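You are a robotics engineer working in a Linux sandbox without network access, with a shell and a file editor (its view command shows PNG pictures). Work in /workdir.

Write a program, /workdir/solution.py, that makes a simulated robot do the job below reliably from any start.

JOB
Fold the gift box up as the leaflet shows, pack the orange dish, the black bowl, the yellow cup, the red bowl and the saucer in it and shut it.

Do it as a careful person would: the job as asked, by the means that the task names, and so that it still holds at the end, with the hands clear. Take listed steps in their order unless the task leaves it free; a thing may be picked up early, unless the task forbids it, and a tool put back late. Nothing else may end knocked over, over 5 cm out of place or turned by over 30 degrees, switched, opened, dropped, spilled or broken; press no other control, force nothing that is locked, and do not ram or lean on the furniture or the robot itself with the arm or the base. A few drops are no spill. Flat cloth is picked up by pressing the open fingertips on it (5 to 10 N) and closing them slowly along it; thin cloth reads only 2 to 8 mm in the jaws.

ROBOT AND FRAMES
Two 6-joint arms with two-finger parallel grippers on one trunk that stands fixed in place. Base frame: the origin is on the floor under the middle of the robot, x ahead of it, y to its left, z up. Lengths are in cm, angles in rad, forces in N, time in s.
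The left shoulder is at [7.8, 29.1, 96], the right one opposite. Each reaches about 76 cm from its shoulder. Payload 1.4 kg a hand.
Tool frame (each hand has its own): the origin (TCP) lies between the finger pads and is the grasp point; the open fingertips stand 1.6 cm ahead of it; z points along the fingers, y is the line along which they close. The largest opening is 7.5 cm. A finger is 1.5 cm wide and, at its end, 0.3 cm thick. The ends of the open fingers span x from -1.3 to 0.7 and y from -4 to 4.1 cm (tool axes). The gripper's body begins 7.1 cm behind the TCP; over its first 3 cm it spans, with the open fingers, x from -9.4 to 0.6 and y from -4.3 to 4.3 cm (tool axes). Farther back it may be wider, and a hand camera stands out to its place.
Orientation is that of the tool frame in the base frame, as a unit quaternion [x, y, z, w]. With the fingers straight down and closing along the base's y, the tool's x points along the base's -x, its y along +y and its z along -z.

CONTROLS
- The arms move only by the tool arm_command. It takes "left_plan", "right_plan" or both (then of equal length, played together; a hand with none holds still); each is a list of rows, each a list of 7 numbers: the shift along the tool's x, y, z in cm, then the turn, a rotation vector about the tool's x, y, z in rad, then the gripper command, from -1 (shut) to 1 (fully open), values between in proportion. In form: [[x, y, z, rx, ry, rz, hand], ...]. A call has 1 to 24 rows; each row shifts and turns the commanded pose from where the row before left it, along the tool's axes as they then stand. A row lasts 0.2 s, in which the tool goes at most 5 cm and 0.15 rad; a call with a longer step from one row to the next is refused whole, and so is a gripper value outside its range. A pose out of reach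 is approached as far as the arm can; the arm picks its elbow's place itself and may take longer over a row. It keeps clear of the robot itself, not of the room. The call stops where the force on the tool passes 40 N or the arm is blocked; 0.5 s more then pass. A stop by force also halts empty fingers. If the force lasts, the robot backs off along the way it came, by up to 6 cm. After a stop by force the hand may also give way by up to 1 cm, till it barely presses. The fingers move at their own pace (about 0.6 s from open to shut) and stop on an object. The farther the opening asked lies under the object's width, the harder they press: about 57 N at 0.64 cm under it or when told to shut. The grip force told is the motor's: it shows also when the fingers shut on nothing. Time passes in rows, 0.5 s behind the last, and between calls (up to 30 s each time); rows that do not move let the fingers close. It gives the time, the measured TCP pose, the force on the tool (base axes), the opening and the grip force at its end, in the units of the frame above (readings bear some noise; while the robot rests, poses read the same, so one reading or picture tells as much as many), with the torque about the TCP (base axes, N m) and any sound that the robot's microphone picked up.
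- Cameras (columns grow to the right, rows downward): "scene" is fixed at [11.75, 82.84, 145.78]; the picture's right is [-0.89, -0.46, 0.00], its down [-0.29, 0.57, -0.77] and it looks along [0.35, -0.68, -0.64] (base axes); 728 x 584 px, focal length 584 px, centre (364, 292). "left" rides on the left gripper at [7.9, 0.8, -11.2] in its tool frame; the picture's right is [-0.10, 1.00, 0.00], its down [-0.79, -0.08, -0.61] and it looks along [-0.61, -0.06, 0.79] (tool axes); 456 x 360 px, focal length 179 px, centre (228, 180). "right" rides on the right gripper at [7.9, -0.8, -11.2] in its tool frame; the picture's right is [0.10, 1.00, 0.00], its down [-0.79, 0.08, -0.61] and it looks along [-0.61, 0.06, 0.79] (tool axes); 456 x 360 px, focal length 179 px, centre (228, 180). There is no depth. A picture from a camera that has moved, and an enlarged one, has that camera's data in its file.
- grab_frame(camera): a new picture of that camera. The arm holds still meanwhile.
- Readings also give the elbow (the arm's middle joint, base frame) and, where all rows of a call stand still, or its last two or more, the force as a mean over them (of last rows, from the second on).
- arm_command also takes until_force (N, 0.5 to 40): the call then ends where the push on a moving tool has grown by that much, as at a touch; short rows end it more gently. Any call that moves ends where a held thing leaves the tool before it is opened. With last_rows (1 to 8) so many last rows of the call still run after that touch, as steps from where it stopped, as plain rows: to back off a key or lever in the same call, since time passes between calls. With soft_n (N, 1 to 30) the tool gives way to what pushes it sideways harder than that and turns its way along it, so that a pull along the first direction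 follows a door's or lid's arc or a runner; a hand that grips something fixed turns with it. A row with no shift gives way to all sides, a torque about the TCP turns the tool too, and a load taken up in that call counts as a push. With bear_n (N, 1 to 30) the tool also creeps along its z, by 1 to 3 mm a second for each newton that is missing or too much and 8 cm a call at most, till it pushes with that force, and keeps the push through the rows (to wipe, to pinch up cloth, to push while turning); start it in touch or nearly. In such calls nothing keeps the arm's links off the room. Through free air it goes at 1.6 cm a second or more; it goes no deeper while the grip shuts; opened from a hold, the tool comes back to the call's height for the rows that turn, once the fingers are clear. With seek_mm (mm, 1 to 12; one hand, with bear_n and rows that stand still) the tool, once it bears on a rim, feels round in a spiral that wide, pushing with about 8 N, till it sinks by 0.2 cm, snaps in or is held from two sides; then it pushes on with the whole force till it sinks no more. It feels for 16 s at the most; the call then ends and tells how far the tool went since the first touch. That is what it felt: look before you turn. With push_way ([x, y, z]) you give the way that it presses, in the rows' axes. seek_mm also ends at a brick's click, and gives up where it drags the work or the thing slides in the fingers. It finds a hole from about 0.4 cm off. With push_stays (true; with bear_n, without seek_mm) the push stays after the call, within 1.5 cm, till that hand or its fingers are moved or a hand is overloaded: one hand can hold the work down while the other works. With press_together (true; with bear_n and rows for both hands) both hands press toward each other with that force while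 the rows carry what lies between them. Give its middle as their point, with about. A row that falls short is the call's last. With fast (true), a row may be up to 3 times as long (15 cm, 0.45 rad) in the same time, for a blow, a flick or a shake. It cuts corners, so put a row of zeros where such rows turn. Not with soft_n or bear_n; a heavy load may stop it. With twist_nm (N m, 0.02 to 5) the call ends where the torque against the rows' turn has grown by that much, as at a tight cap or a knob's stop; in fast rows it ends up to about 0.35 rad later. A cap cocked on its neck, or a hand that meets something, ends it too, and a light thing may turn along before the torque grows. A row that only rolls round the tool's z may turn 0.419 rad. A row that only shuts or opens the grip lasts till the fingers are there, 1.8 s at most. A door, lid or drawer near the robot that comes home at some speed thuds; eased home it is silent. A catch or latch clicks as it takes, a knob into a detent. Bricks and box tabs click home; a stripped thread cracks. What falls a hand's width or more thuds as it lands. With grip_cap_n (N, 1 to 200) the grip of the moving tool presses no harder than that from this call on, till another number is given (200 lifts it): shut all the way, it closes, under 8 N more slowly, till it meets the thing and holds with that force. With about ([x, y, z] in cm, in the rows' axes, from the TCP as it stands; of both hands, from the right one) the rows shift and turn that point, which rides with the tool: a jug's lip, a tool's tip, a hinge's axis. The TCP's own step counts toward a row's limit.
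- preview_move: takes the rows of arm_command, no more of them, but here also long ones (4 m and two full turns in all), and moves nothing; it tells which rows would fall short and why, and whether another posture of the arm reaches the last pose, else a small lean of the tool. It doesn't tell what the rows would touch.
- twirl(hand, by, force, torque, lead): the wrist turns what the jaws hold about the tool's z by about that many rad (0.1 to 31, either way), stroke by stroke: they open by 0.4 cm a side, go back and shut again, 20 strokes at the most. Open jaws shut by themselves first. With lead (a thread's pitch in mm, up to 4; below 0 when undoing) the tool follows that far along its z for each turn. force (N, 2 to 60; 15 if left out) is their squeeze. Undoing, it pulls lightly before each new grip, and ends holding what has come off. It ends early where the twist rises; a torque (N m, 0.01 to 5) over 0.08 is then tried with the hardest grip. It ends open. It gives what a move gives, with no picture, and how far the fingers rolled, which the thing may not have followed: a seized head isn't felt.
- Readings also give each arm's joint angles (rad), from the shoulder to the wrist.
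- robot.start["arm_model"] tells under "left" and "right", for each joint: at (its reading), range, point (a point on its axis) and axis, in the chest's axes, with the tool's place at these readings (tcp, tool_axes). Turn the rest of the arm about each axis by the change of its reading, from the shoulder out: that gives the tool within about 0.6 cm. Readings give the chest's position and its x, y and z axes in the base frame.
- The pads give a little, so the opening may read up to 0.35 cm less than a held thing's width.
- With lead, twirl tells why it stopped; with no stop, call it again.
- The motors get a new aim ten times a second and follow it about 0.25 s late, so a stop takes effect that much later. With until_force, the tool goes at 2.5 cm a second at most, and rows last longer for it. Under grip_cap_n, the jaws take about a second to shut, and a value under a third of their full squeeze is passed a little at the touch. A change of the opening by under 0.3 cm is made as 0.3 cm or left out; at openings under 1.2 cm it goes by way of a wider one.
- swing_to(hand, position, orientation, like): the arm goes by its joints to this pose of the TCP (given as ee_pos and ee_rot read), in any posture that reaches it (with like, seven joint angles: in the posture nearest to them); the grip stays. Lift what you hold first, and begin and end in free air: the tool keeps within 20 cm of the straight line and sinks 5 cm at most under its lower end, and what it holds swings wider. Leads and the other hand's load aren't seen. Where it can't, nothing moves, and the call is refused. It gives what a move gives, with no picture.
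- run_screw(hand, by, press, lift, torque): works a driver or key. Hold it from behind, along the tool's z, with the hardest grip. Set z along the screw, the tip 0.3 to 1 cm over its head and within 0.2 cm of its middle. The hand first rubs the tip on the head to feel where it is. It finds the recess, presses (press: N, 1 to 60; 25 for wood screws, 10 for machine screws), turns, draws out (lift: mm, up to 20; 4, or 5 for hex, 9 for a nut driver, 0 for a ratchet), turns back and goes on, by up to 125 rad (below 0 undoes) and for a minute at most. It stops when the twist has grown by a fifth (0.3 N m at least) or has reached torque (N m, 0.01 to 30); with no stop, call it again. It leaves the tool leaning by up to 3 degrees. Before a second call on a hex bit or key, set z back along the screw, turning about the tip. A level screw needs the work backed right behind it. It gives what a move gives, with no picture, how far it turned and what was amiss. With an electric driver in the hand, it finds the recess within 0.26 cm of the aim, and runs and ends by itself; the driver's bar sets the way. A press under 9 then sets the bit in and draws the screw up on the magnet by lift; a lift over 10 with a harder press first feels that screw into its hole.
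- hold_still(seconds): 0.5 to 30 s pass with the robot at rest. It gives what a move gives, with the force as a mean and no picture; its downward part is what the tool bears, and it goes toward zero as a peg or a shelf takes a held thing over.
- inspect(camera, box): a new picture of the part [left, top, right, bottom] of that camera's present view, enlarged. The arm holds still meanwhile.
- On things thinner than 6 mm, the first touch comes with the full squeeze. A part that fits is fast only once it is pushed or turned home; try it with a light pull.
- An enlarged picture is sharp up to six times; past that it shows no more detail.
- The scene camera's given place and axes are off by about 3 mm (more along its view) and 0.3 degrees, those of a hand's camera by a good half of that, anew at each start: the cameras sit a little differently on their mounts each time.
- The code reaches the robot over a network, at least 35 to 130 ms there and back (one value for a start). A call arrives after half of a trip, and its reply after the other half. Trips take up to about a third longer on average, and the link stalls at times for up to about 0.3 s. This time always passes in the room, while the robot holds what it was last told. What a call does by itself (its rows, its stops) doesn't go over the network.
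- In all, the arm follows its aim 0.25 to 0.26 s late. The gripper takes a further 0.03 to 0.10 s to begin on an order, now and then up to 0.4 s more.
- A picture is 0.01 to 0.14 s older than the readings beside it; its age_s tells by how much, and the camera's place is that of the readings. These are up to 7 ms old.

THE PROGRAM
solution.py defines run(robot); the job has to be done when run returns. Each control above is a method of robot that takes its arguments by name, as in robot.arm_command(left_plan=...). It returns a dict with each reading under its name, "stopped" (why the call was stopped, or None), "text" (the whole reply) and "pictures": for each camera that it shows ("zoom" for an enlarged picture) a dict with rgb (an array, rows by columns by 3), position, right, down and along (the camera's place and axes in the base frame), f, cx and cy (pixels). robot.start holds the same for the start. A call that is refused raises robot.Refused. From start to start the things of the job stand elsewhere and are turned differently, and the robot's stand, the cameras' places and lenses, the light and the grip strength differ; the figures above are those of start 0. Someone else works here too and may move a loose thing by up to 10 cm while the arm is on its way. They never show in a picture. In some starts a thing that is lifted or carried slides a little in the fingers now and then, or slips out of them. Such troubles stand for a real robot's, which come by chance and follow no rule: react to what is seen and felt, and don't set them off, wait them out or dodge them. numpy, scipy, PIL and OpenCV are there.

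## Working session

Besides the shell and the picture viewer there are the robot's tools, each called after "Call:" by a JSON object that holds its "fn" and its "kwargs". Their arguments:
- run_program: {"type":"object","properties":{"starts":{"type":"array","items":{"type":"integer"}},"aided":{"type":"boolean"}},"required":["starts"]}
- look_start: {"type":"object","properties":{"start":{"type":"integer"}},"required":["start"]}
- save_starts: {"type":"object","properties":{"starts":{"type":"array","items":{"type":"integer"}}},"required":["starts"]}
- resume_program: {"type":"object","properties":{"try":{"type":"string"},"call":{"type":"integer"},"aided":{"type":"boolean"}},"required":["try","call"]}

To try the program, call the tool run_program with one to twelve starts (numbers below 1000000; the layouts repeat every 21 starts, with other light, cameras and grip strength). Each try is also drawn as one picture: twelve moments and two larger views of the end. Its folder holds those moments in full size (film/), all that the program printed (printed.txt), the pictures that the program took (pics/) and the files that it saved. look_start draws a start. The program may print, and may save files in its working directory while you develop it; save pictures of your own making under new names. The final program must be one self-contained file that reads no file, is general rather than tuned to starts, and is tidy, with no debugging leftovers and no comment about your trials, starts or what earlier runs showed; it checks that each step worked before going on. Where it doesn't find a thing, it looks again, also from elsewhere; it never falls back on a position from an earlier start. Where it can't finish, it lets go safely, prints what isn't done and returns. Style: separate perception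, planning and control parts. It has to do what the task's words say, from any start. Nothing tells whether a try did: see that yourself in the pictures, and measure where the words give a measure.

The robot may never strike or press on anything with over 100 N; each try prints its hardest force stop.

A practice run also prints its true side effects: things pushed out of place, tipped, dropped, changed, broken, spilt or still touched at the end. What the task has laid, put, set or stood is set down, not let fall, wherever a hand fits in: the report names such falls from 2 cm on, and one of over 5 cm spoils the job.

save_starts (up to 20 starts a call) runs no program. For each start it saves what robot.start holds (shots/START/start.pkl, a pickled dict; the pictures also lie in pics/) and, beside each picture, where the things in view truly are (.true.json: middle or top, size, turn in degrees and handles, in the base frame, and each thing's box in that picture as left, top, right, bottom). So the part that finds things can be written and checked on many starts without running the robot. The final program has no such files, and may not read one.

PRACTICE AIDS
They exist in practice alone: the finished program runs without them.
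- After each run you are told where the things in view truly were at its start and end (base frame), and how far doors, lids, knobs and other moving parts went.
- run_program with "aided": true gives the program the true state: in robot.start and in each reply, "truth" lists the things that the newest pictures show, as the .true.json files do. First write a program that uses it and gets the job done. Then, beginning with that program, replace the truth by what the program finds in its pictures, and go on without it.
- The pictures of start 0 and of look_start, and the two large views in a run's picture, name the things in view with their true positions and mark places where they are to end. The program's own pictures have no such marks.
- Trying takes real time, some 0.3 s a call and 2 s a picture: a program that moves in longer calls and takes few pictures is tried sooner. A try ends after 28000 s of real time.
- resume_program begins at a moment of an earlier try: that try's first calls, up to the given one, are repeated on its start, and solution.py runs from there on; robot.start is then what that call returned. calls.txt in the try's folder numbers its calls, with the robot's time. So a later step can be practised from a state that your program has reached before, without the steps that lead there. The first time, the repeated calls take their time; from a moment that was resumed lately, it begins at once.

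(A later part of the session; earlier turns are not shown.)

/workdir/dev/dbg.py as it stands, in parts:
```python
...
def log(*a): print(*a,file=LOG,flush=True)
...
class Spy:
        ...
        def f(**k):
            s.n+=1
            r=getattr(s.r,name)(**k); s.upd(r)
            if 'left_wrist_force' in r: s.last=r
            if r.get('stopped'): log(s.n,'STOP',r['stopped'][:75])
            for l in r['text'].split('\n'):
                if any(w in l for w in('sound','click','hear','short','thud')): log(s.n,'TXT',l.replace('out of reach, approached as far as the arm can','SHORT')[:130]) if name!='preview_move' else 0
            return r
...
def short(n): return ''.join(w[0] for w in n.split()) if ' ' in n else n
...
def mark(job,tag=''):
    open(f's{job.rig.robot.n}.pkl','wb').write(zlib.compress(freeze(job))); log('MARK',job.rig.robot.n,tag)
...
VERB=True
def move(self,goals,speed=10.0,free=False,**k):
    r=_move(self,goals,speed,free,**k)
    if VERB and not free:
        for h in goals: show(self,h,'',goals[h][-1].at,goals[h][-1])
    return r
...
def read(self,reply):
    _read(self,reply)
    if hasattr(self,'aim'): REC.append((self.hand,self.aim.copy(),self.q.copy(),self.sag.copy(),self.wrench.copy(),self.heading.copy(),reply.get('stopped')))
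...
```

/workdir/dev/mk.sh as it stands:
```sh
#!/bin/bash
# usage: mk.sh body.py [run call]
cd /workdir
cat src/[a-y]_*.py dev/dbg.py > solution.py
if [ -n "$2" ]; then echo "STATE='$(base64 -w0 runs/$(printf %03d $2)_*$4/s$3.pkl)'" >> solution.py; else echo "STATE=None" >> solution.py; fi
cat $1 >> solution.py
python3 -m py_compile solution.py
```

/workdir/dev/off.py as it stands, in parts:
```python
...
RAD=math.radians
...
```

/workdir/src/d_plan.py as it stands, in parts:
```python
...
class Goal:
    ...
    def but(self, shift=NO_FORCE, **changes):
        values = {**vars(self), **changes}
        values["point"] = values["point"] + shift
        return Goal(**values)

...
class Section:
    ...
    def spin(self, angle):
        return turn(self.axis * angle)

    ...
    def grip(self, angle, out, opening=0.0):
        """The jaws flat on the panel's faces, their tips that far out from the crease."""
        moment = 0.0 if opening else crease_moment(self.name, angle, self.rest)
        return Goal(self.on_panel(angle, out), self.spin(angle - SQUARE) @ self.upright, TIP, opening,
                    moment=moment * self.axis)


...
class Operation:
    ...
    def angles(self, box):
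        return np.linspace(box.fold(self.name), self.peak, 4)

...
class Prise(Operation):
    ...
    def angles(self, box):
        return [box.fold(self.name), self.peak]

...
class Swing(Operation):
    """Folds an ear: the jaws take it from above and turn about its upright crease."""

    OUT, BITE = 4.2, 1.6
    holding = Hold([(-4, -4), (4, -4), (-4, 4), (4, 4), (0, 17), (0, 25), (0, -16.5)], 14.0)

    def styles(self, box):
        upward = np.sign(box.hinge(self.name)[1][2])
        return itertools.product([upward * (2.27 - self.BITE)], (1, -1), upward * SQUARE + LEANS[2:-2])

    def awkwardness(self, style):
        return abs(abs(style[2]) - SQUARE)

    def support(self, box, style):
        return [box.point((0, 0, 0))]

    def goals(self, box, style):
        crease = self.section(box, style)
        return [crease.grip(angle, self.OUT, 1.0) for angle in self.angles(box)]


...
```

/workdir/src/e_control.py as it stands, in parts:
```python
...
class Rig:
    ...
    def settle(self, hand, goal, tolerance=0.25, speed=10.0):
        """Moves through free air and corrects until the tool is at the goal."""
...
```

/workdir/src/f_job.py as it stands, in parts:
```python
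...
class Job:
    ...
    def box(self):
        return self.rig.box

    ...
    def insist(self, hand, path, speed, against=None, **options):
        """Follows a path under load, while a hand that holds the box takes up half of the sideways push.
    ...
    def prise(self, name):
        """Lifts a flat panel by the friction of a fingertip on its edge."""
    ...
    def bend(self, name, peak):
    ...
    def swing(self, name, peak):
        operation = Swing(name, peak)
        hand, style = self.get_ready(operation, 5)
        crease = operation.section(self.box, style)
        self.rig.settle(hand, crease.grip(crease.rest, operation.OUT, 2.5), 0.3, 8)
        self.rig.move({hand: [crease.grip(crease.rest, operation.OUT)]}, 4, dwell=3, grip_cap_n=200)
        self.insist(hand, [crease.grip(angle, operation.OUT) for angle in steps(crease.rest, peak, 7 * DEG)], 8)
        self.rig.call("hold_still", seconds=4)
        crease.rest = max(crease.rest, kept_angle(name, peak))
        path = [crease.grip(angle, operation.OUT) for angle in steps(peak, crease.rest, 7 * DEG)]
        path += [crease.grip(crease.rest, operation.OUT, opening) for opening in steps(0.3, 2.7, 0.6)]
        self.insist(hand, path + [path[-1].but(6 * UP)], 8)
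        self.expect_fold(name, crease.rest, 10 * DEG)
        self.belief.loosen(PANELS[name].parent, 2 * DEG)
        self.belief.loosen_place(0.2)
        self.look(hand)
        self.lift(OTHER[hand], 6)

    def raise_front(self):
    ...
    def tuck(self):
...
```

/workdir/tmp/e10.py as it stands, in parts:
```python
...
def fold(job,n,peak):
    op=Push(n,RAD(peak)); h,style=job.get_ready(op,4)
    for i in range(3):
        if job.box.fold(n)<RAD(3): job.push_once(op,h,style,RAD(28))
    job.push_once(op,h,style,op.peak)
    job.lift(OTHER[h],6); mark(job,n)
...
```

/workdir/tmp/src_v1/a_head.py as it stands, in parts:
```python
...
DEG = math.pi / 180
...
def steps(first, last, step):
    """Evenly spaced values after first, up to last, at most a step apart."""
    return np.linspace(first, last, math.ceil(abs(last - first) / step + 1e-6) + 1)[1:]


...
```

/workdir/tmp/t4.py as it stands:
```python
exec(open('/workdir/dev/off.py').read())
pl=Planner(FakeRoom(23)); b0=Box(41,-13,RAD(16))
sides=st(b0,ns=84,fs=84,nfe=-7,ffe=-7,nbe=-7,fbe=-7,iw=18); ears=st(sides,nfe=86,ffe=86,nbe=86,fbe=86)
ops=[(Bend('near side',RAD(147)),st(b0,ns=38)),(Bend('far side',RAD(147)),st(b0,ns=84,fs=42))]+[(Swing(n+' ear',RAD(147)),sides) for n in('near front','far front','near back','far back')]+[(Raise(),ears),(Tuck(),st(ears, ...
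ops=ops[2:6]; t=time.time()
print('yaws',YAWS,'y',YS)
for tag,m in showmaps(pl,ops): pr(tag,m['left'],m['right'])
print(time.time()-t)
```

```bash
cd /workdir; python3 - <<'P'
s=open('src/d_plan.py').read()
s=s.replace('''        return [crease.grip(angle, self.OUT, 1.0) for angle in self.angles(box)]
''','''        return [self.astride(crease, 3.2)] + [crease.grip(angle, self.OUT, 0.3) for angle in self.angles(box)[1:]]

    def astride(self, crease, opening):
        """The jaws start a little ahead in their turn, as the wrist's range is short."""
        goal = crease.grip(crease.rest, self.OUT, opening)
        return goal.but(rot=crease.spin(self.AHEAD) @ goal.rot)
''')
s=s.replace("OUT, BITE = 4.2, 1.6","OUT, BITE, AHEAD = 4.2, 1.6, 22 * DEG")
open('src/d_plan.py','w').write(s)
s=open('src/f_job.py').read()
s=s.replace('''        self.rig.settle(hand, crease.grip(crease.rest, operation.OUT, 2.5), 0.3, 8)
        self.rig.move({hand: [crease.grip(crease.rest, operation.OUT)]}, 4, dwell=3, grip_cap_n=200)
        self.insist(hand, [crease.grip(angle, operation.OUT) for angle in steps(crease.rest, peak, 7 * DEG)], 8)
''','''        self.rig.settle(hand, operation.astride(crease, 3.2), 0.3, 8)
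        taken = crease.rest + operation.AHEAD
        path = [operation.astride(crease, 1.4), crease.grip(taken, operation.OUT, 0.6), crease.grip(taken, operation.OUT)]
        path += [crease.grip(angle, operation.OUT) for angle in steps(taken, peak, 7 * DEG)]
        self.insist(hand, path, 6, grip_cap_n=200)
''')
open('src/f_job.py','w').write(s)
P
python3 tmp/t4.py | tail -29
cat > tmp/e14.py <<'P'
CHEAT=True; VERB=False
def up(job,n,least=15):
    for i in range(5):
        if job.box.fold(n)<RAD(least): job.prise(n)
def tryit(f,*a):
    try: f(*a)
    except Failed as e: log('FAILED',e)
def main(job):
    up(job,'inner wall'); mark(job,'prised')
    job.bend('near side',RAD(149)); mark(job,'near')
    up(job,'far side'); job.bend('far side',RAD(90)); mark(job); job.bend('far side',RAD(149)); mark(job,'far')
    for n in('near front ear','far front ear','near back ear','far back ear'):
        tryit(job.swing,n,RAD(149)); mark(job,n)
    job.raise_front(); mark(job,'raised')
    job.tuck(); mark(job,'tucked')
P
dev/mk.sh tmp/e14.py 36 21 start10
```

```text
53 LLLLLL.RRR LLLLRRRRRR LBBRRRRRRR BRRRRRRRRR RRRRRRRRRR
Swing far front ear 147
32 LL+.+RRRRR LLRRRRRRRR RRRRRRRRRR .RRRRRRRRR ..RRRRRRRR
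35 LL..+RRRRR L+RRRRRRRR +RRRRRRRRR ..RRRRRRRR ...RRRRRRR
38 L..++RRRRR +RRRRRRRRR +.RRRRRRRR ...RRRRRRR .....RRRRR
41 ...+RRRRRR ..RRRRRRRR ...RRRRRRR ....RRRRRR ........RR
44 ...+RRRRRR ...RRRRRRR ....RRRRRR .......... ..........
47 ...+RRRRRR .....RRRRR ......RR.. .......... ..........
50 .....RRRRR .......RRR .......... .......... ..........
53 .......... .......... .......... .......... ..........
Swing near back ear 147
32 LLLLLLLLBB LLLLLLBRRR LLLLLRRRRR .......... ..........
35 LLLLLLLLBB LLLLLLBBRR LLLBBRRRRR .......... ..........
38 LLLLLLLLBB LLLLLLBBRR LLLLBRRRRR LLLRRRRRRR ..........
41 LLLLLLLLBB LLLLLLBBRR LLLBBBRRRR LBBRRRRRRR RRRRRRRRRR
44 LLLLLLLLBR LLLLLLBBRR LLLBBRRRRR LBBRRRRRRR RRRRRRRRRR
47 LLLLLLLLBR LLLLLLBBBR LLLBBBRRRR LBBRRRRRRR RRRRRRRRRR
50 LLLLLLLL+R LLLLLLBBRR LLLBBRRRRR LLBRRRRRRR .RRRRRRRRR
53 LLLLLLL.RR LLLLLLBRRR LLLLBBRRRR LLLRRRRRRR .RRRRRRRRR
Swing far back ear 147
32 LLLLL..... LLLLLL..+R LLLLLLLRRR LLLLLRRRRR LL+.+RRRRR
35 LLLL...... LLLLL...+R LLLLLL+RRR LLLLL+RRRR LL+..RRRRR
38 LL........ LLLL...++R LLLLL.+RRR LLLLLL+RRR LL++..RRRR
41 .......... LLL.....++ LLLL....+R LLLLL..+RR LLL+...RRR
44 .......... .......... LLL....... LLLL.....R LLL+...RRR
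47 .......... .......... L......... LL........ LLL+....RR
50 .......... .......... .......... .......... LL.......R
53 .......... .......... .......... .......... ..........
0.454226016998291
```

Call:
{"fn": "resume_program", "kwargs": {"try": "036_start10", "call": 21, "aided": true}}

```text
start 10: the program ran to its end; ended at 359 s after 138 calls; force stops 0; side effects: none; picture: runs/038_start10/film.png
truly, at the start (base frame, cm): gift box middle [40.1, -16.2, 74.1], turned 5.0 degrees; orange dish middle [41.8, -42.2, 74.9], turned -41.0 degrees; gift box inside top [40.1, -16.0, 74.3], turned 5.0 degrees; black bowl middle [30.1, -39.9, 75.0], turned -173.0 degrees; yellow cup middle [54.6, -53.0, 75.1], turned 9.0 degrees; red bowl middle [59.4, 13.5, 75.0], turned -95.0 degrees; saucer middle [48.7, 35.3, 74.8], turned -85.0 degrees; gift box lid flap middle [37.4, 15.9, 74.1], turned to 0.0 degrees (shut 90.0, open 0.0); gift box left front ear middle [30.4, -28.3, 74.1], turned to -0.0 degrees (shut 90.0, open 0.0); gift box left lid wing middle [28.6, 5.2, 74.1], turned to 0.0 degrees (shut 90.0, open 0.0); gift box lid middle [38.3, 5.7, 74.1], turned to 0.0 degrees (shut 90.0, open 0.0); gift box inner wall middle [41.5, -33.1, 74.1], turned to -0.0 degrees (shut 90.0, open 0.0); gift box right lid wing middle [47.9, 6.8, 74.1], turned to 0.0 degrees (shut 90.0, open 0.0); gift box wall top middle [41.3, -30.3, 74.1], turned to -0.0 degrees (shut 90.0, open 0.0); gift box front wall middle [41.0, -27.4, 74.1], turned to -0.0 degrees (shut 90.0, open 0.0)
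truly, at the end (base frame, cm): gift box middle [40.9, -13.0, 74.2], turned 19.0 degrees; orange dish middle [41.8, -42.2, 74.9], turned -41.0 degrees; gift box inside top [40.8, -12.8, 74.3], turned 19.0 degrees; black bowl middle [30.1, -39.9, 75.0], turned -173.0 degrees; yellow cup middle [54.6, -53.0, 75.1], turned 9.0 degrees; red bowl middle [59.4, 13.5, 75.0], turned -95.0 degrees; saucer middle [48.7, 35.3, 74.8], turned -85.0 degrees; gift box inner wall middle [44.0, -22.3, 80.2], turned to 71.4 degrees (shut 90.0, open 0.0); gift box wall top middle [44.7, -24.2, 78.5], turned to 22.8 degrees (shut 90.0, open 0.0); gift box front wall middle [44.2, -22.6, 76.2], turned to 52.6 degrees (shut 90.0, open 0.0); gift box right front ear middle [48.7, -19.3, 76.9], turned to 86.4 degrees (shut 90.0, open 0.0); gift box left front ear middle [38.2, -22.9, 77.2], turned to 86.5 degrees (shut 90.0, open 0.0); gift box lid middle [33.9, 7.8, 74.1], turned to 0.1 degrees (shut 90.0, open 0.0); gift box back wall middle [37.3, -2.3, 74.2], turned to -0.1 degrees (shut 90.0, open 0.0); gift box left back ear middle [32.6, -6.8, 77.2], turned to 86.5 degrees (shut 90.0, open 0.0); gift box right back ear middle [45.8, 0.4, 76.7], turned to -11.9 degrees (shut 90.0, open 0.0)
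truly, parts that move: gift box lid flap turns from 90 (shut) to 0 (open) degrees: 0 at the start, 0 to 0.1 on the way, 0.1 at the end; gift box left front ear turns from 90 (shut) to 0 (open) degrees: -0 at the start, -1.5 to 149.8 on the way, 86.5 at the end; gift box left lid wing turns from 90 (shut) to 0 (open) degrees: 0 at the start, 0 to 0.2 on the way, 0.2 at the end; gift box lid turns from 90 (shut) to 0 (open) degrees: 0 at the start, 0 to 2.6 on the way, 0.1 at the end; gift box inner wall turns from 90 (shut) to 0 (open) degrees: -0 at the start, -0 to 124.9 on the way, 71.4 at the end; gift box right lid wing turns from 90 (shut) to 0 (open) degrees: 0 at the start, 0 to 1.4 on the way, 1.2 at the end; gift box wall top turns from 90 (shut) to 0 (open) degrees: -0 at the start, -0.4 to 50.3 on the way, 22.8 at the end; gift box front wall turns from 90 (shut) to 0 (open) degrees: -0 at the start, -0.5 to 93.4 on the way, 52.6 at the end
```

```bash
cd /workdir; grep -v " look " runs/038_start10/log.txt | head -40 | cut -c1-200; echo; tail -22 runs/038_start10/log.txt | cut -c1-220
```

```text
 choose Prise inner wall ('right', [0.0, 1.0, 0.0], None) 0.1s
   31 iw aim 42/35 S4 o4.67
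   CHEAT ['inner wall'] True
MARK 34 prised
 choose Bend near side ('left', [0.0, 1.0, 0.7], None) 0.1s
MARK 44 near
 choose Prise far side ('right', [0.0, -1.0, 0.0], None) 0.1s
   56 fs aim 42/42 S2 o4.90
 choose Bend far side ('right', [0.0, 1.0, 0.0], None) 0.2s
MARK 69 
 choose Bend far side ('right', [0.0, 1.0, 0.0], None) 0.2s
   CHEAT ['far front ear', 'far back ear'] True
MARK 77 far
 choose Swing near front ear ('right', [0.67, 1.0, 1.57], (array([ 0, 25]), array([0., 0., 0.]), 60)) 0.8s
MARK 90 near front ear
 choose Swing far front ear ('right', [-0.67, 1.0, -1.22], (array([ 0, 25]), array([0., 0., 0.]), 60)) 0.9s
   CHEAT ['far front ear'] True
MARK 105 far front ear
 choose Swing near back ear ('right', [-0.67, -1.0, -1.57], (array([ 0, 25]), array([-16.,  16.,   0.]), 180)) 0.8s
MARK 120 near back ear
 choose Swing far back ear None 0.0s
FAILED no way to reach the far back ear
MARK 120 far back ear
 choose Raise inner wall ('right', [0.0, 1.0, 0.0], (array([ 0, 17]), array([-22.,   0.,   0.]), 180)) 1.3s
   132 fw aim 88/93 S56 o0.20 [4, 32, 101, 126, 77, 85] [40.9, -13.0, 74.1] 0 [-0.4 -5.9  8.7] [ 0.  -6.4  8.7] [ 0.  8. -5.]
   CHEAT ['inner wall'] True
MARK 136 raised
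 choose Tuck inner wall ('right', [0.0, 1.0, 0.0], (array([ 0, 17]), array([0., 0., 0.]), 180)) 1.3s
   146 fw aim 150/90 S0 o5.78 [6, 64, 91, 90, 77, 83] [40.9, -13.0, 74.1] 0 [-0.4 -4.3  7.2] [-0.  -6.2  7.4] [-0.  1. -0.]
   148 fw aim 180/90 S4 o5.07 [6, 86, 91, 90, 77, 83] [40.9, -13.0, 74.1] 0 [-0.4 -4.1  5.5] [-0.  -5.4  5.9] [-0.  2. -8.]
   150 fw aim 205/90 S11 o3.66 [7, 104, 90, 90, 77, 83] [40.9, -13.0, 74.1] 0 [-0.4 -5.   4.5] [-0.  -5.4  4.5] [ 0.  3. -8.]
   152 fw aim 235/90 S26 o2.87 [14, 115, 90, 90, 77, 83] [40.9, -13.0, 74.1] 0 [-0.4 -5.8  3.6] [ 0.  -6.2  3.2] [ 0. -0. -8.]
   154 fw aim 270/90 S43 o1.89 [30, 119, 90, 90, 77, 83] [40.9, -13.0, 74.1] 0 [-0.4 -7.2  3.4] [-0.  -7.8  2.3] [ 1. -1. -9.]
   156 fw aim 270/91 S56 o0.90 [50, 125, 90, 90, 77, 83] [40.9, -13.0, 74.1] 0 [-0.4 -7.6  3.3] [-0.  -7.8  2.3] [ 1. -0. -9.]
   CHEAT ['front wall', 'inner wall'] True
MARK 159 tucked

 choose Swing far back ear None 0.0s
FAILED no way to reach the far back ear
MARK 120 far back ear
 choose Raise inner wall ('right', [0.0, 1.0, 0.0], (array([ 0, 17]), array([-22.,   0.,   0.]), 180)) 1.3s
123 t292 look sh0.97/215/5 box 40.9,-12.9,19/40.9,-13.0,19 iw 16 ns 78/77 nfe 86 nbe 91/87 fs 84/85 ffe 87 fbe -12/-12
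127 t297 look sh0.96/163/2 box 40.8,-12.9,19/40.9,-13.0,19 iw 16/16 ns 78 nfe 86/86 nbe 91 fs 84 ffe 87/86 fbe -12
   132 fw aim 88/93 S56 o0.20 [4, 32, 101, 126, 77, 85] [40.9, -13.0, 74.1] 0 [-0.4 -5.9  8.7] [ 0.  -6.4  8.7] [ 0.  8. -5.]
135 t318 look sh0.88/166/2 box 40.8,-13.0,19/40.9,-13.0,19 fw 48/52 wt 21±3/-0 iw 21±8/36 ns 78 nfe 86 nbe 89/87 fs 84 ffe 87 fbe -12/-12
   CHEAT ['inner wall'] True
MARK 136 raised
 choose Tuck inner wall ('right', [0.0, 1.0, 0.0], (array([ 0, 17]), array([0., 0., 0.]), 180)) 1.3s
139 t328 look sh0.96/172/3 box 40.9,-13.0,19/40.9,-13.0,19 fw 52 iw 36 ns 78/77 nfe 86 nbe 87/87 fs 84/83 ffe 87 fbe -12/-12
143 t335 look sh0.96/210/5 box 40.8,-13.0,19/40.9,-13.0,19 fw 52/52 iw 36/36 ns 78 nfe 86 nbe 87/87 fs 84 ffe 87 fbe -12/-12
   146 fw aim 150/90 S0 o5.78 [6, 64, 91, 90, 77, 83] [40.9, -13.0, 74.1] 0 [-0.4 -4.3  7.2] [-0.  -6.2  7.4] [-0.  1. -0.]
   148 fw aim 180/90 S4 o5.07 [6, 86, 91, 90, 77, 83] [40.9, -13.0, 74.1] 0 [-0.4 -4.1  5.5] [-0.  -5.4  5.9] [-0.  2. -8.]
   150 fw aim 205/90 S11 o3.66 [7, 104, 90, 90, 77, 83] [40.9, -13.0, 74.1] 0 [-0.4 -5.   4.5] [-0.  -5.4  4.5] [ 0.  3. -8.]
   152 fw aim 235/90 S26 o2.87 [14, 115, 90, 90, 77, 83] [40.9, -13.0, 74.1] 0 [-0.4 -5.8  3.6] [ 0.  -6.2  3.2] [ 0. -0. -8.]
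   154 fw aim 270/90 S43 o1.89 [30, 119, 90, 90, 77, 83] [40.9, -13.0, 74.1] 0 [-0.4 -7.2  3.4] [-0.  -7.8  2.3] [ 1. -1. -9.]
   156 fw aim 270/91 S56 o0.90 [50, 125, 90, 90, 77, 83] [40.9, -13.0, 74.1] 0 [-0.4 -7.6  3.3] [-0.  -7.8  2.3] [ 1. -0. -9.]
158 t357 look sh0.97/119/2 box 40.8,-13.1,18/40.9,-13.0,19 fw 92/53 wt 90±3/23 iw 90/71 ns 78 nfe 86/86 nbe 87/86 fs 84 ffe 87/86 fbe -12/-12
   CHEAT ['front wall', 'inner wall'] True
MARK 159 tucked
```

```bash
cd /workdir; ls -la . src dev tmp | head -150; wc -l src/*.py dev/*.py
```

```text
.:
total 164
drwxr-xr-x 10 agent agent   4096 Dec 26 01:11 .
drwxr-xr-x 22 root  root    4096 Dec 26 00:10 ..
drwxr-xr-x  2 agent agent   4096 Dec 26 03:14 __pycache__
drwxr-xr-x  2 agent agent   4096 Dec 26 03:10 dev
drwxr-xr-x  2 agent agent   4096 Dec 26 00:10 pics
drwxr-xr-x 49 agent agent   4096 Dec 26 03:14 runs
drwxr-xr-x 42 agent agent   4096 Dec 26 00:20 shots
-rw-r--r--  1 agent agent 125681 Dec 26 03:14 solution.py
drwxr-xr-x  2 agent agent   4096 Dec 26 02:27 src
drwxr-xr-x  3 agent agent   4096 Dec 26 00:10 start0
drwxr-xr-x  3 agent agent   4096 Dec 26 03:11 tmp

dev:
total 56
drwxr-xr-x  2 agent agent 4096 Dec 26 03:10 .
drwxr-xr-x 10 agent agent 4096 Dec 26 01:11 ..
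-rw-r--r--  1 agent agent  773 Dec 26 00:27 base0.py
-rw-r--r--  1 agent agent 6802 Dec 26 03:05 dbg.py
-rw-r--r--  1 agent agent 4948 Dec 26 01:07 exp.py
-rw-r--r--  1 agent agent 2183 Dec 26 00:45 kin.py
-rw-r--r--  1 agent agent 1077 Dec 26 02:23 lib.py
-rwxr-xr-x  1 agent agent  301 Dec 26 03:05 mk.sh
-rw-r--r--  1 agent agent 1706 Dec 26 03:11 off.py
-rw-r--r--  1 agent agent  710 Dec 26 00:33 pics.py
-rw-r--r--  1 agent agent 1103 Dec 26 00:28 util.py
-rwxr-xr-x  1 agent agent  845 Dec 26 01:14 v.sh

src:
total 96
drwxr-xr-x  2 agent agent  4096 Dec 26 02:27 .
drwxr-xr-x 10 agent agent  4096 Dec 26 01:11 ..
-rw-r--r--  1 agent agent  1625 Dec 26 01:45 a_head.py
-rw-r--r--  1 agent agent 13548 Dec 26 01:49 b_models.py
-rw-r--r--  1 agent agent 20317 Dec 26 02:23 c_see.py
-rw-r--r--  1 agent agent 22768 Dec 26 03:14 d_plan.py
-rw-r--r--  1 agent agent 10400 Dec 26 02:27 e_control.py
-rw-r--r--  1 agent agent 11476 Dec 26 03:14 f_job.py

tmp:
total 11976
drwxr-xr-x  3 agent agent    4096 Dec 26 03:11 .
drwxr-xr-x 10 agent agent    4096 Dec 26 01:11 ..
-rw-r--r--  1 agent agent  986581 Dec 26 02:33 a.png
-rw-r--r--  1 agent agent  376579 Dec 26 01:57 b.png
-rw-r--r--  1 agent agent     560 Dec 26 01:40 d1.py
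-rw-r--r--  1 agent agent     738 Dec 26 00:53 e1.py
-rw-r--r--  1 agent agent     468 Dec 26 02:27 e10.py
-rw-r--r--  1 agent agent    2436 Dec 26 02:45 e11.py
-rw-r--r--  1 agent agent    2712 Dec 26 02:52 e12.py
-rw-r--r--  1 agent agent     680 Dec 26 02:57 e13.py
-rw-r--r--  1 agent agent     624 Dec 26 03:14 e14.py
-rw-r--r--  1 agent agent    1091 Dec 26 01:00 e2.py
-rw-r--r--  1 agent agent    1860 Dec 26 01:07 e3.py
-rw-r--r--  1 agent agent    2899 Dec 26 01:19 e4.py
-rw-r--r--  1 agent agent    2273 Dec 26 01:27 e5.py
-rw-r--r--  1 agent agent    2447 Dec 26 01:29 e6.py
-rw-r--r--  1 agent agent     590 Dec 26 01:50 e7.py
-rw-r--r--  1 agent agent    1955 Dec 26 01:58 e8.py
-rw-r--r--  1 agent agent    1780 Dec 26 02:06 e9.py
-rw-r--r--  1 agent agent   13444 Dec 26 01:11 err.pkl
-rw-r--r--  1 agent agent     833 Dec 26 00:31 g.py
-rw-r--r--  1 agent agent    1519 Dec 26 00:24 geo.py
-rw-r--r--  1 agent agent     739 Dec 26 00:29 kin0.py
-rw-r--r--  1 agent agent    2239 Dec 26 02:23 l0
-rw-r--r--  1 agent agent    2253 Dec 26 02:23 l1
-rw-r--r--  1 agent agent 2578990 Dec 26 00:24 leaf0.png
-rw-r--r--  1 agent agent 2596226 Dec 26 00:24 leaf1.png
-rw-r--r--  1 agent agent       0 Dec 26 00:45 log.txt
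-rw-r--r--  1 agent agent 3695619 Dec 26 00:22 m0.png
-rw-r--r--  1 agent agent  186153 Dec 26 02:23 m1.png
-rw-r--r--  1 agent agent    3614 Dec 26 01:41 m1.py
-rw-r--r--  1 agent agent    1142 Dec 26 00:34 p.py
-rw-r--r--  1 agent agent    2516 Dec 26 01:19 pinch.py
-rw-r--r--  1 agent agent    1613 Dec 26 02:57 push_op.py
-rw-r--r--  1 agent agent    1787 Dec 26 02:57 push_sec.py
-rw-r--r--  1 agent agent 1682236 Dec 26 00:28 rect.png
-rw-r--r--  1 agent agent    1025 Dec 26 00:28 rect.py
drwxr-xr-x  2 agent agent    4096 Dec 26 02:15 src_v1
-rw-r--r--  1 agent agent     698 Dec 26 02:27 t.py
-rw-r--r--  1 agent agent     840 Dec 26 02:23 t2.py
-rw-r--r--  1 agent agent     549 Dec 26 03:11 t3.py
-rw-r--r--  1 agent agent     563 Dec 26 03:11 t4.py
   74 src/a_head.py
  301 src/b_models.py
  402 src/c_see.py
  500 src/d_plan.py
  226 src/e_control.py
  221 src/f_job.py
   19 dev/base0.py
  115 dev/dbg.py
   87 dev/exp.py
   49 dev/kin.py
   19 dev/lib.py
   33 dev/off.py
   12 dev/pics.py
   22 dev/util.py
 2080 total
```

```bash
cd /workdir; cat src/a_head.py src/b_models.py
```

```text
"""Fold a mailer box from its flat blank, pack five dishes in it and shut it.

Parts: models (arm, hand, box), perception, planning, control and the job itself.
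Lengths are in cm, forces in N and angles in rad unless a name or a comment says degrees.
"""
import itertools
import math

import cv2
import numpy as np
from scipy.spatial import ConvexHull, cKDTree
from scipy.spatial.transform import Rotation

TABLE = 74.0
UP = np.array([0.0, 0.0, 1.0])
HANDS = {"left": 1.0, "right": -1.0}
OTHER = {"left": "right", "right": "left"}
DEG = math.pi / 180
SQUARE = math.pi / 2


class Failed(Exception):
    """A step of the job could not be done."""


def vec(*values):
    return np.array(values, float)


def unit(v):
    v = np.asarray(v, float)
    return v / np.linalg.norm(v)


def turn(rotvec):
    """Rotation matrix of a rotation vector."""
    return cv2.Rodrigues(np.asarray(rotvec, float))[0]


def rotvec_of(matrix):
    return Rotation.from_matrix(matrix).as_rotvec()


def rx(a):
    return turn((a, 0, 0))


def ry(a):
    return turn((0, a, 0))


def rz(a):
    return turn((0, 0, a))


def axes(z, x):
    """Orientation with the given z axis and its x axis as near to x as can be."""
    z = unit(z)
    x = unit(np.asarray(x, float) - np.dot(x, z) * z)
    return np.stack([x, np.cross(z, x), z], 1)


def dot(a, b):
    return (a * b).sum(-1)


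def steps(first, last, step):
    """Evenly spaced values after first, up to last, at most a step apart."""
    return np.linspace(first, last, math.ceil(abs(last - first) / step + 1e-6) + 1)[1:]


def wrap(a):
    return (a + math.pi) % (2 * math.pi) - math.pi


# ======================================================================================
# Models: the arm and the hand
# ======================================================================================

JOINT_LOW = vec(-2.583, -1.536, 0.39, -1.536, 0.035, -2.059)
JOINT_HIGH = vec(3.019, 2.059, 3.054, 1.536, 3.107, 2.059)
JOINT_STIFFNESS = vec(80, 80, 80, 10, 10, 10)               # N m / rad
JOINT_SLACK = vec(4.0, 17.0, 6.0, 11.0, 8.5, 5.0) / 1000    # lag that friction causes
UPPER_ARM = 26.4
FOREARM = math.hypot(24.5, 6.0)
FOREARM_KINK = math.atan2(6.0, 24.5)
WRIST_LINK = 7.4
WRIST_TO_TCP = vec(4.4, 0, 16.63)
FULL_OPENING = 7.5
TIP = vec(0.15, 0, 1.6)                                     # between the fingertips, tool frame


def arm_base(hand):
    return vec(6, 30 * HANDS[hand], 96)


def arm_plane(heading):
    """The outward and the sideways direction of an arm."""
    cos, sin = np.cos(heading), np.sin(heading)
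    return np.stack([cos, sin, 0 * cos], -1), np.stack([-sin, cos, 0 * cos], -1)


def arm_chain(hand, q):
    """TCP, tool orientation, and the shoulder, elbow and two wrist points, of one or many postures."""
    s = HANDS[hand]
    out, side = arm_plane(-s * q[..., 0])

    def ahead(pitch):
        return np.cos(pitch)[..., None] * out - np.sin(pitch)[..., None] * UP

    forearm = q[..., 1] + q[..., 2] - SQUARE
    hand_pitch = forearm + q[..., 3]
    shoulder = arm_base(hand) + 2 * out
    elbow = shoulder + UPPER_ARM * ahead(q[..., 1] - SQUARE)
    pitch = elbow + FOREARM * ahead(forearm - FOREARM_KINK)
    wrist = pitch + WRIST_LINK * ahead(hand_pitch)
    yaw, roll = s * (q[..., 4:5] - SQUARE), -s * q[..., 5:6]
    z = np.cos(yaw) * ahead(hand_pitch) + np.sin(yaw) * side
    y = (np.cos(roll) * (np.cos(yaw) * side - np.sin(yaw) * ahead(hand_pitch))
         + np.sin(roll) * ahead(hand_pitch - SQUARE))
    rot = np.stack([np.cross(y, z), y, z], -1)
    return wrist + rot @ WRIST_TO_TCP, rot, (shoulder, elbow, pitch, wrist)


def forward(hand, q):
    return arm_chain(hand, q)[:2]


def inverse(hand, tcp, rot):
    """Joint angles for one or many tool poses; NaN beyond the arm's length."""
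    s = HANDS[hand]
    d = tcp - rot @ WRIST_TO_TCP - arm_base(hand)
    heading = np.arctan2(d[..., 1], d[..., 0])
    out, side = arm_plane(heading)
    y, z = rot[..., 1], rot[..., 2]
    pitch = wrap(np.arctan2(-z[..., 2], dot(z, out)) - SQUARE) + SQUARE
    yaw = np.arcsin(np.clip(dot(z, side), -1, 1))
    cos, sin = np.cos(pitch), np.sin(pitch)
    roll = np.arctan2(dot(y, out) * sin + y[..., 2] * cos,
                      dot(y, side) * np.cos(yaw) + (y[..., 2] * sin - dot(y, out) * cos) * np.sin(yaw))
    far, up = dot(d, out) - 2 - WRIST_LINK * cos, d[..., 2] + WRIST_LINK * sin
    c = (far ** 2 + up ** 2 - UPPER_ARM ** 2 - FOREARM ** 2) / (2 * UPPER_ARM * FOREARM)
    bend = np.arccos(np.where(np.abs(c) <= 1, c, np.nan))
    q2 = np.arctan2(far, up) - np.arctan2(FOREARM * np.sin(bend), UPPER_ARM + FOREARM * c)
    q3 = bend + FOREARM_KINK
    return np.stack([-s * heading, q2, q3, pitch - (q2 + q3 - SQUARE), SQUARE + s * yaw, -s * roll], -1)


def joint_margin(q):
    """Distance of the nearest joint from its limit; negative when the pose is out of reach."""
    return np.nan_to_num(np.minimum(q - JOINT_LOW, JOINT_HIGH - q).min(-1), nan=-1.0)


def jacobian(hand, q, point):
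    """Velocity of a point riding on the tool (cm) and the tool's spin, per joint (6 x 6)."""
    s = HANDS[hand]
    _, rot, (shoulder, elbow, pitch, wrist) = arm_chain(hand, q)
    side = arm_plane(-s * q[..., 0])[1]
    across = np.cross(wrist - pitch, side) / WRIST_LINK
    spin = np.stack([0 * side - s * UP, side, side, side, s * across, -s * rot[..., 2]], -2)
    at = np.stack([0 * side + arm_base(hand), shoulder, elbow, pitch, wrist, wrist], -2)
    return np.concatenate([np.cross(spin, point[..., None, :] - at), spin], -1).swapaxes(-1, -2)


def give(hand, q, point, force, moment):
    """How far the soft joints have to be commanded beyond q to exert a load (moment in N cm)."""
    load = np.concatenate([force, moment], -1)
    return dot(jacobian(hand, q, point).swapaxes(-1, -2), load[..., None, :]) / 100 / JOINT_STIFFNESS


def corners(xs, ys, zs):
    return np.array([(x, y, z) for x in xs for y in ys for z in zs], float)


def hand_hulls(opening):
    """The hand as convex point sets in its tool frame: two fingers of four parts, body and camera."""
    sections = [(1.6, -0.4, 0.25), (-1.0, -3.0, 0.55), (-3.4, -5.6, 1.6), (-5.0, -9.6, 2.6),
                (-7.1, -9.6, 2.2)]              # along a finger: z, least x, thickness
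    hulls = []
    for side in (-1, 1):
        rings = [corners((x, 0.7), (side * opening / 2, side * (opening / 2 + t)), (z,))
                 for z, x, t in sections]
        hulls += [np.vstack(pair) for pair in zip(rings, rings[1:])]
    hulls.append(corners((-9.4, 0.7), (-4.4, 4.4), (-7.1, -10.1)))
    hulls.append(np.array([(3.0 * math.cos(a) - 4.4, 3.0 * math.sin(a), z)
                           for a in np.arange(8) * math.pi / 4 for z in (-10, -20)]))
    hulls.append(corners((-1.5, 7.0), (-1.5, 1.5), (-12.2, -13.8)))
    hulls.append(corners((6.6, 10.0), (-2.2, 2.2), (-10.3, -13.8)))
    return hulls


def link_hulls(hand, q):
    """Upper arm, forearm and wrist as convex point sets in the base frame."""
    joints = arm_chain(hand, q)[2]
    ball = np.vstack([np.eye(3), -np.eye(3), corners((-1, 1), (-1, 1), (-1, 1)) * 0.6])
    return [np.vstack([a + ball * radius, b + ball * radius])
            for a, b, radius in zip(joints, joints[1:], (6.5, 6.5, 4.5))]


HAND_BALLS = np.array([(0, 0, 0.3, 1.3), (-1.8, 0, -2.6, 2.6), (-2, 2, -7.6, 3.4), (-2, -2, -7.6, 3.4),
                       (-7, 2, -7.6, 3.4), (-7, -2, -7.6, 3.4), (-4.4, 0, -12, 3.4), (-4.4, 0, -17, 3.8),
                       (3, 0, -13, 1.9), (8.3, 0, -12, 2.8)])


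def arm_balls(hand, q, opening=0.0):
    """Centres and radii of balls that stand for the arm in one or many postures."""
    tcp, rot, (shoulder, elbow, pitch, wrist) = arm_chain(hand, q)
    spread = vec(0, opening / 2, 0, 0)
    balls = np.vstack([HAND_BALLS[:2] - spread, HAND_BALLS[:2] + spread, HAND_BALLS[2:]])
    centres = [tcp + rot @ ball[:3] for ball in balls] + [wrist, pitch]
    centres += [pitch + k / 4 * (elbow - pitch) for k in (1, 2, 3, 4)]
    centres += [elbow + k / 3 * (shoulder - elbow) for k in (1, 2)]
    return np.stack(centres, -2), np.concatenate([balls[:, 3], [4.2, 4.5, 5, 5.5, 6, 6.5, 6.5, 6.5]])


# ======================================================================================
# Models: the box
# ======================================================================================
# Box frame: origin on the table under the middle of the floor, y toward the lid, z up.
# "Near" panels lie at negative x, "far" ones at positive x.  A crease reads 0 when flat.

CARD = 0.3
CREASE_STIFFNESS = 4.1          # N cm / rad for each cm of crease
CREASE_YIELD = 13 * DEG         # a crease keeps nothing of a fold up to this angle
CREASE_KEEPS = 0.655            # and about this share of what goes beyond it


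class Panel:
    def __init__(self, name, parent, hinge, outward, outline):
        self.name, self.parent = name, parent
        self.hinge = vec(*hinge, 0)
        self.outward = vec(*outward, 0)
        self.axis = np.cross(self.outward, UP)
        self.outline = np.array(outline, float)
        self.length = float(((self.outline - hinge) @ outward).max())
        self.stiffness = CREASE_STIFFNESS * np.ptp((self.outline - hinge) @ self.axis[:2])


def mirrored(half):
    return half + [(-x, y) for x, y in half[::-1]]


def blank_panels():
    """The panels of the blank as it lies flat, parents first."""
    panels = [
        Panel("floor", None, (0, 0), (0, 1), mirrored([(8.15, -8.67), (8.15, 8.66)])),
        Panel("front wall", "floor", (0, -8.67), (0, -1), mirrored([(8.33, -8.67), (8.33, -13.77)])),
        Panel("wall top", "front wall", (0, -13.77), (0, -1), mirrored([(7.9, -13.77), (7.9, -14.45)])),
        Panel("inner wall", "wall top", (0, -14.45), (0, -1),
              mirrored([(7.9, -14.45), (7.6, -19.33), (6.25, -19.33), (6.1, -19.65), (2.9, -19.65),
                        (2.75, -19.33)])),
        Panel("back wall", "floor", (0, 8.66), (0, 1), mirrored([(8.17, 8.66), (8.17, 13.74)])),
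        Panel("lid", "back wall", (0, 13.74), (0, 1), mirrored([(7.7, 13.74), (7.7, 30.05)])),
        Panel("flap", "lid", (0, 30.05), (0, 1), mirrored([(7.25, 30.05), (6.05, 34.3)])),
    ]
    for side, s in (("near", -1), ("far", 1)):
        for name, parent, hinge, outward, outline in (
                ("side", "floor", (8.15, 0), (1, 0),
                 [(8.15, -8.32), (13.27, -8.32), (13.27, 8.32), (8.15, 8.32)]),
                ("front ear", side + " side", (10.8, -8.32), (0, -1),
                 [(8.48, -8.32), (13.07, -8.32), (13.07, -12.35), (12.1, -14.3), (8.48, -14.3)]),
                ("back ear", side + " side", (10.8, 8.32), (0, 1),
                 [(8.48, 8.32), (13.07, 8.32), (13.07, 12.2), (12.1, 14.1), (8.48, 14.1)]),
                ("wing", "lid", (7.7, 22), (1, 0),
                 [(7.7, 29.38), (12.0, 27.75), (12.0, 19.1), (11.1, 17.3), (10.3, 16.05),
                  (9.44, 15.1), (8.6, 14.6), (7.7, 14.44)])):
            panels.append(Panel(f"{side} {name}", parent, (s * hinge[0], hinge[1]),
                                (s * outward[0], outward[1]), [(s * x, y) for x, y in outline]))
    return {p.name: p for p in panels}


PANELS = blank_panels()
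NAMES = list(PANELS)
SLOTS = [[(s * x, y) for x, y in ((2.67, -7.8), (6.34, -7.8), (6.34, -8.25), (2.67, -8.25))]
         for s in (-1, 1)]


def creases_of(name):
    return ["wall top", "inner wall"] if name == "inner wall" else [name]


def kept_angle(name, peak):
    """The angle that a panel springs back to from its farthest fold."""
    return CREASE_KEEPS * max(0.0, peak - CREASE_YIELD * len(creases_of(name)))


def peak_for(name, angle):
    return angle / CREASE_KEEPS + CREASE_YIELD * len(creases_of(name))


def crease_moment(name, angle, rest):
    """What it takes to hold a panel at an angle, when it lay at rest at another."""
    return PANELS[name].stiffness / len(creases_of(name)) * (angle - max(rest, kept_angle(name, angle)))


class Box:
    """Where the box stands and how far each crease is folded."""

    def __init__(self, x, y, yaw, angles=None):
        self.x, self.y, self.yaw = x, y, yaw
        self.angles = dict(angles or dict.fromkeys(NAMES[1:], 0.0))

    def copy(self, **changes):
        box = Box(self.x, self.y, self.yaw, self.angles)
        box.angles.update(changes)
        return box

    def fold(self, name):
        """A panel's angle; the inner wall's is taken over both creases at the top of the front wall."""
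        return sum(self.angles[crease] for crease in creases_of(name))

    def folded(self, name, angle):
        return self.copy(**dict.fromkeys(creases_of(name), angle / len(creases_of(name))))

    def placed(self, x, y, yaw):
        return Box(x, y, yaw, self.angles)

    @property
    def rot(self):
        return rz(self.yaw)

    def point(self, local):
        return vec(self.x, self.y, TABLE) + self.rot @ np.asarray(local, float)

    def local(self, point):
        return (np.asarray(point, float) - vec(self.x, self.y, TABLE)) @ self.rot

    def frames(self):
        """Per panel (R, t), taking points of the flat blank's middle plane to the base frame."""
        frames = {"floor": (self.rot, vec(self.x, self.y, TABLE + CARD / 2))}
        for name in NAMES[1:]:
            panel = PANELS[name]
            rot, shift = frames[panel.parent]
            own = turn(panel.axis * self.angles[name])
            frames[name] = (rot @ own, shift + rot @ (panel.hinge - own @ panel.hinge))
        return frames

    def hinge(self, name):
        """A crease's middle, its axis, and the outward and upward ways of its panel at angle 0."""
        panel = PANELS[name]
        rot, shift = self.frames()[panel.parent]
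        return rot @ panel.hinge + shift, rot @ panel.axis, rot @ panel.outward, rot[:, 2]


def inside(outline, points):
    """Which of the 2-d points lie in the polygon."""
    a, b = outline[None], np.roll(outline, -1, 0)[None]
    x, y = points[:, :1], points[:, 1:2]
    spans = (a[..., 1] > y) != (b[..., 1] > y)
    cross = a[..., 0] + (y - a[..., 1]) * (b[..., 0] - a[..., 0]) / (b[..., 1] - a[..., 1] + 1e-12)
    return (spans & (x < cross)).sum(1) % 2 == 1



def card_samples(spacing=1.1):
    """Points all over the flat blank, with the index of the panel that each lies on."""
    rows = []
    for k, panel in enumerate(PANELS.values()):
        low, high = panel.outline.min(0), panel.outline.max(0)
        grid = np.array(list(itertools.product(np.arange(low[0] + 0.6, high[0], spacing),
                                               np.arange(low[1] + 0.6, high[1], spacing))))
        rim = [a + (b - a) * part for a, b in zip(panel.outline, np.roll(panel.outline, -1, 0))
               for part in steps(0, 1, 0.7 / np.linalg.norm(b - a))]
        rows += [(k, x, y, 0) for x, y in (*grid[inside(panel.outline, grid)], *rim)]
    rows = np.array(rows)
    return rows[:, 0].astype(int), rows[:, 1:]


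CARD_PANEL, CARD_POINT = card_samples()


def card_points(box):
    frames = box.frames()
    rots, shifts = (np.array([frames[name][k] for name in NAMES]) for k in (0, 1))
    return np.einsum("nij,nj->ni", rots[CARD_PANEL], CARD_POINT) + shifts[CARD_PANEL]
```

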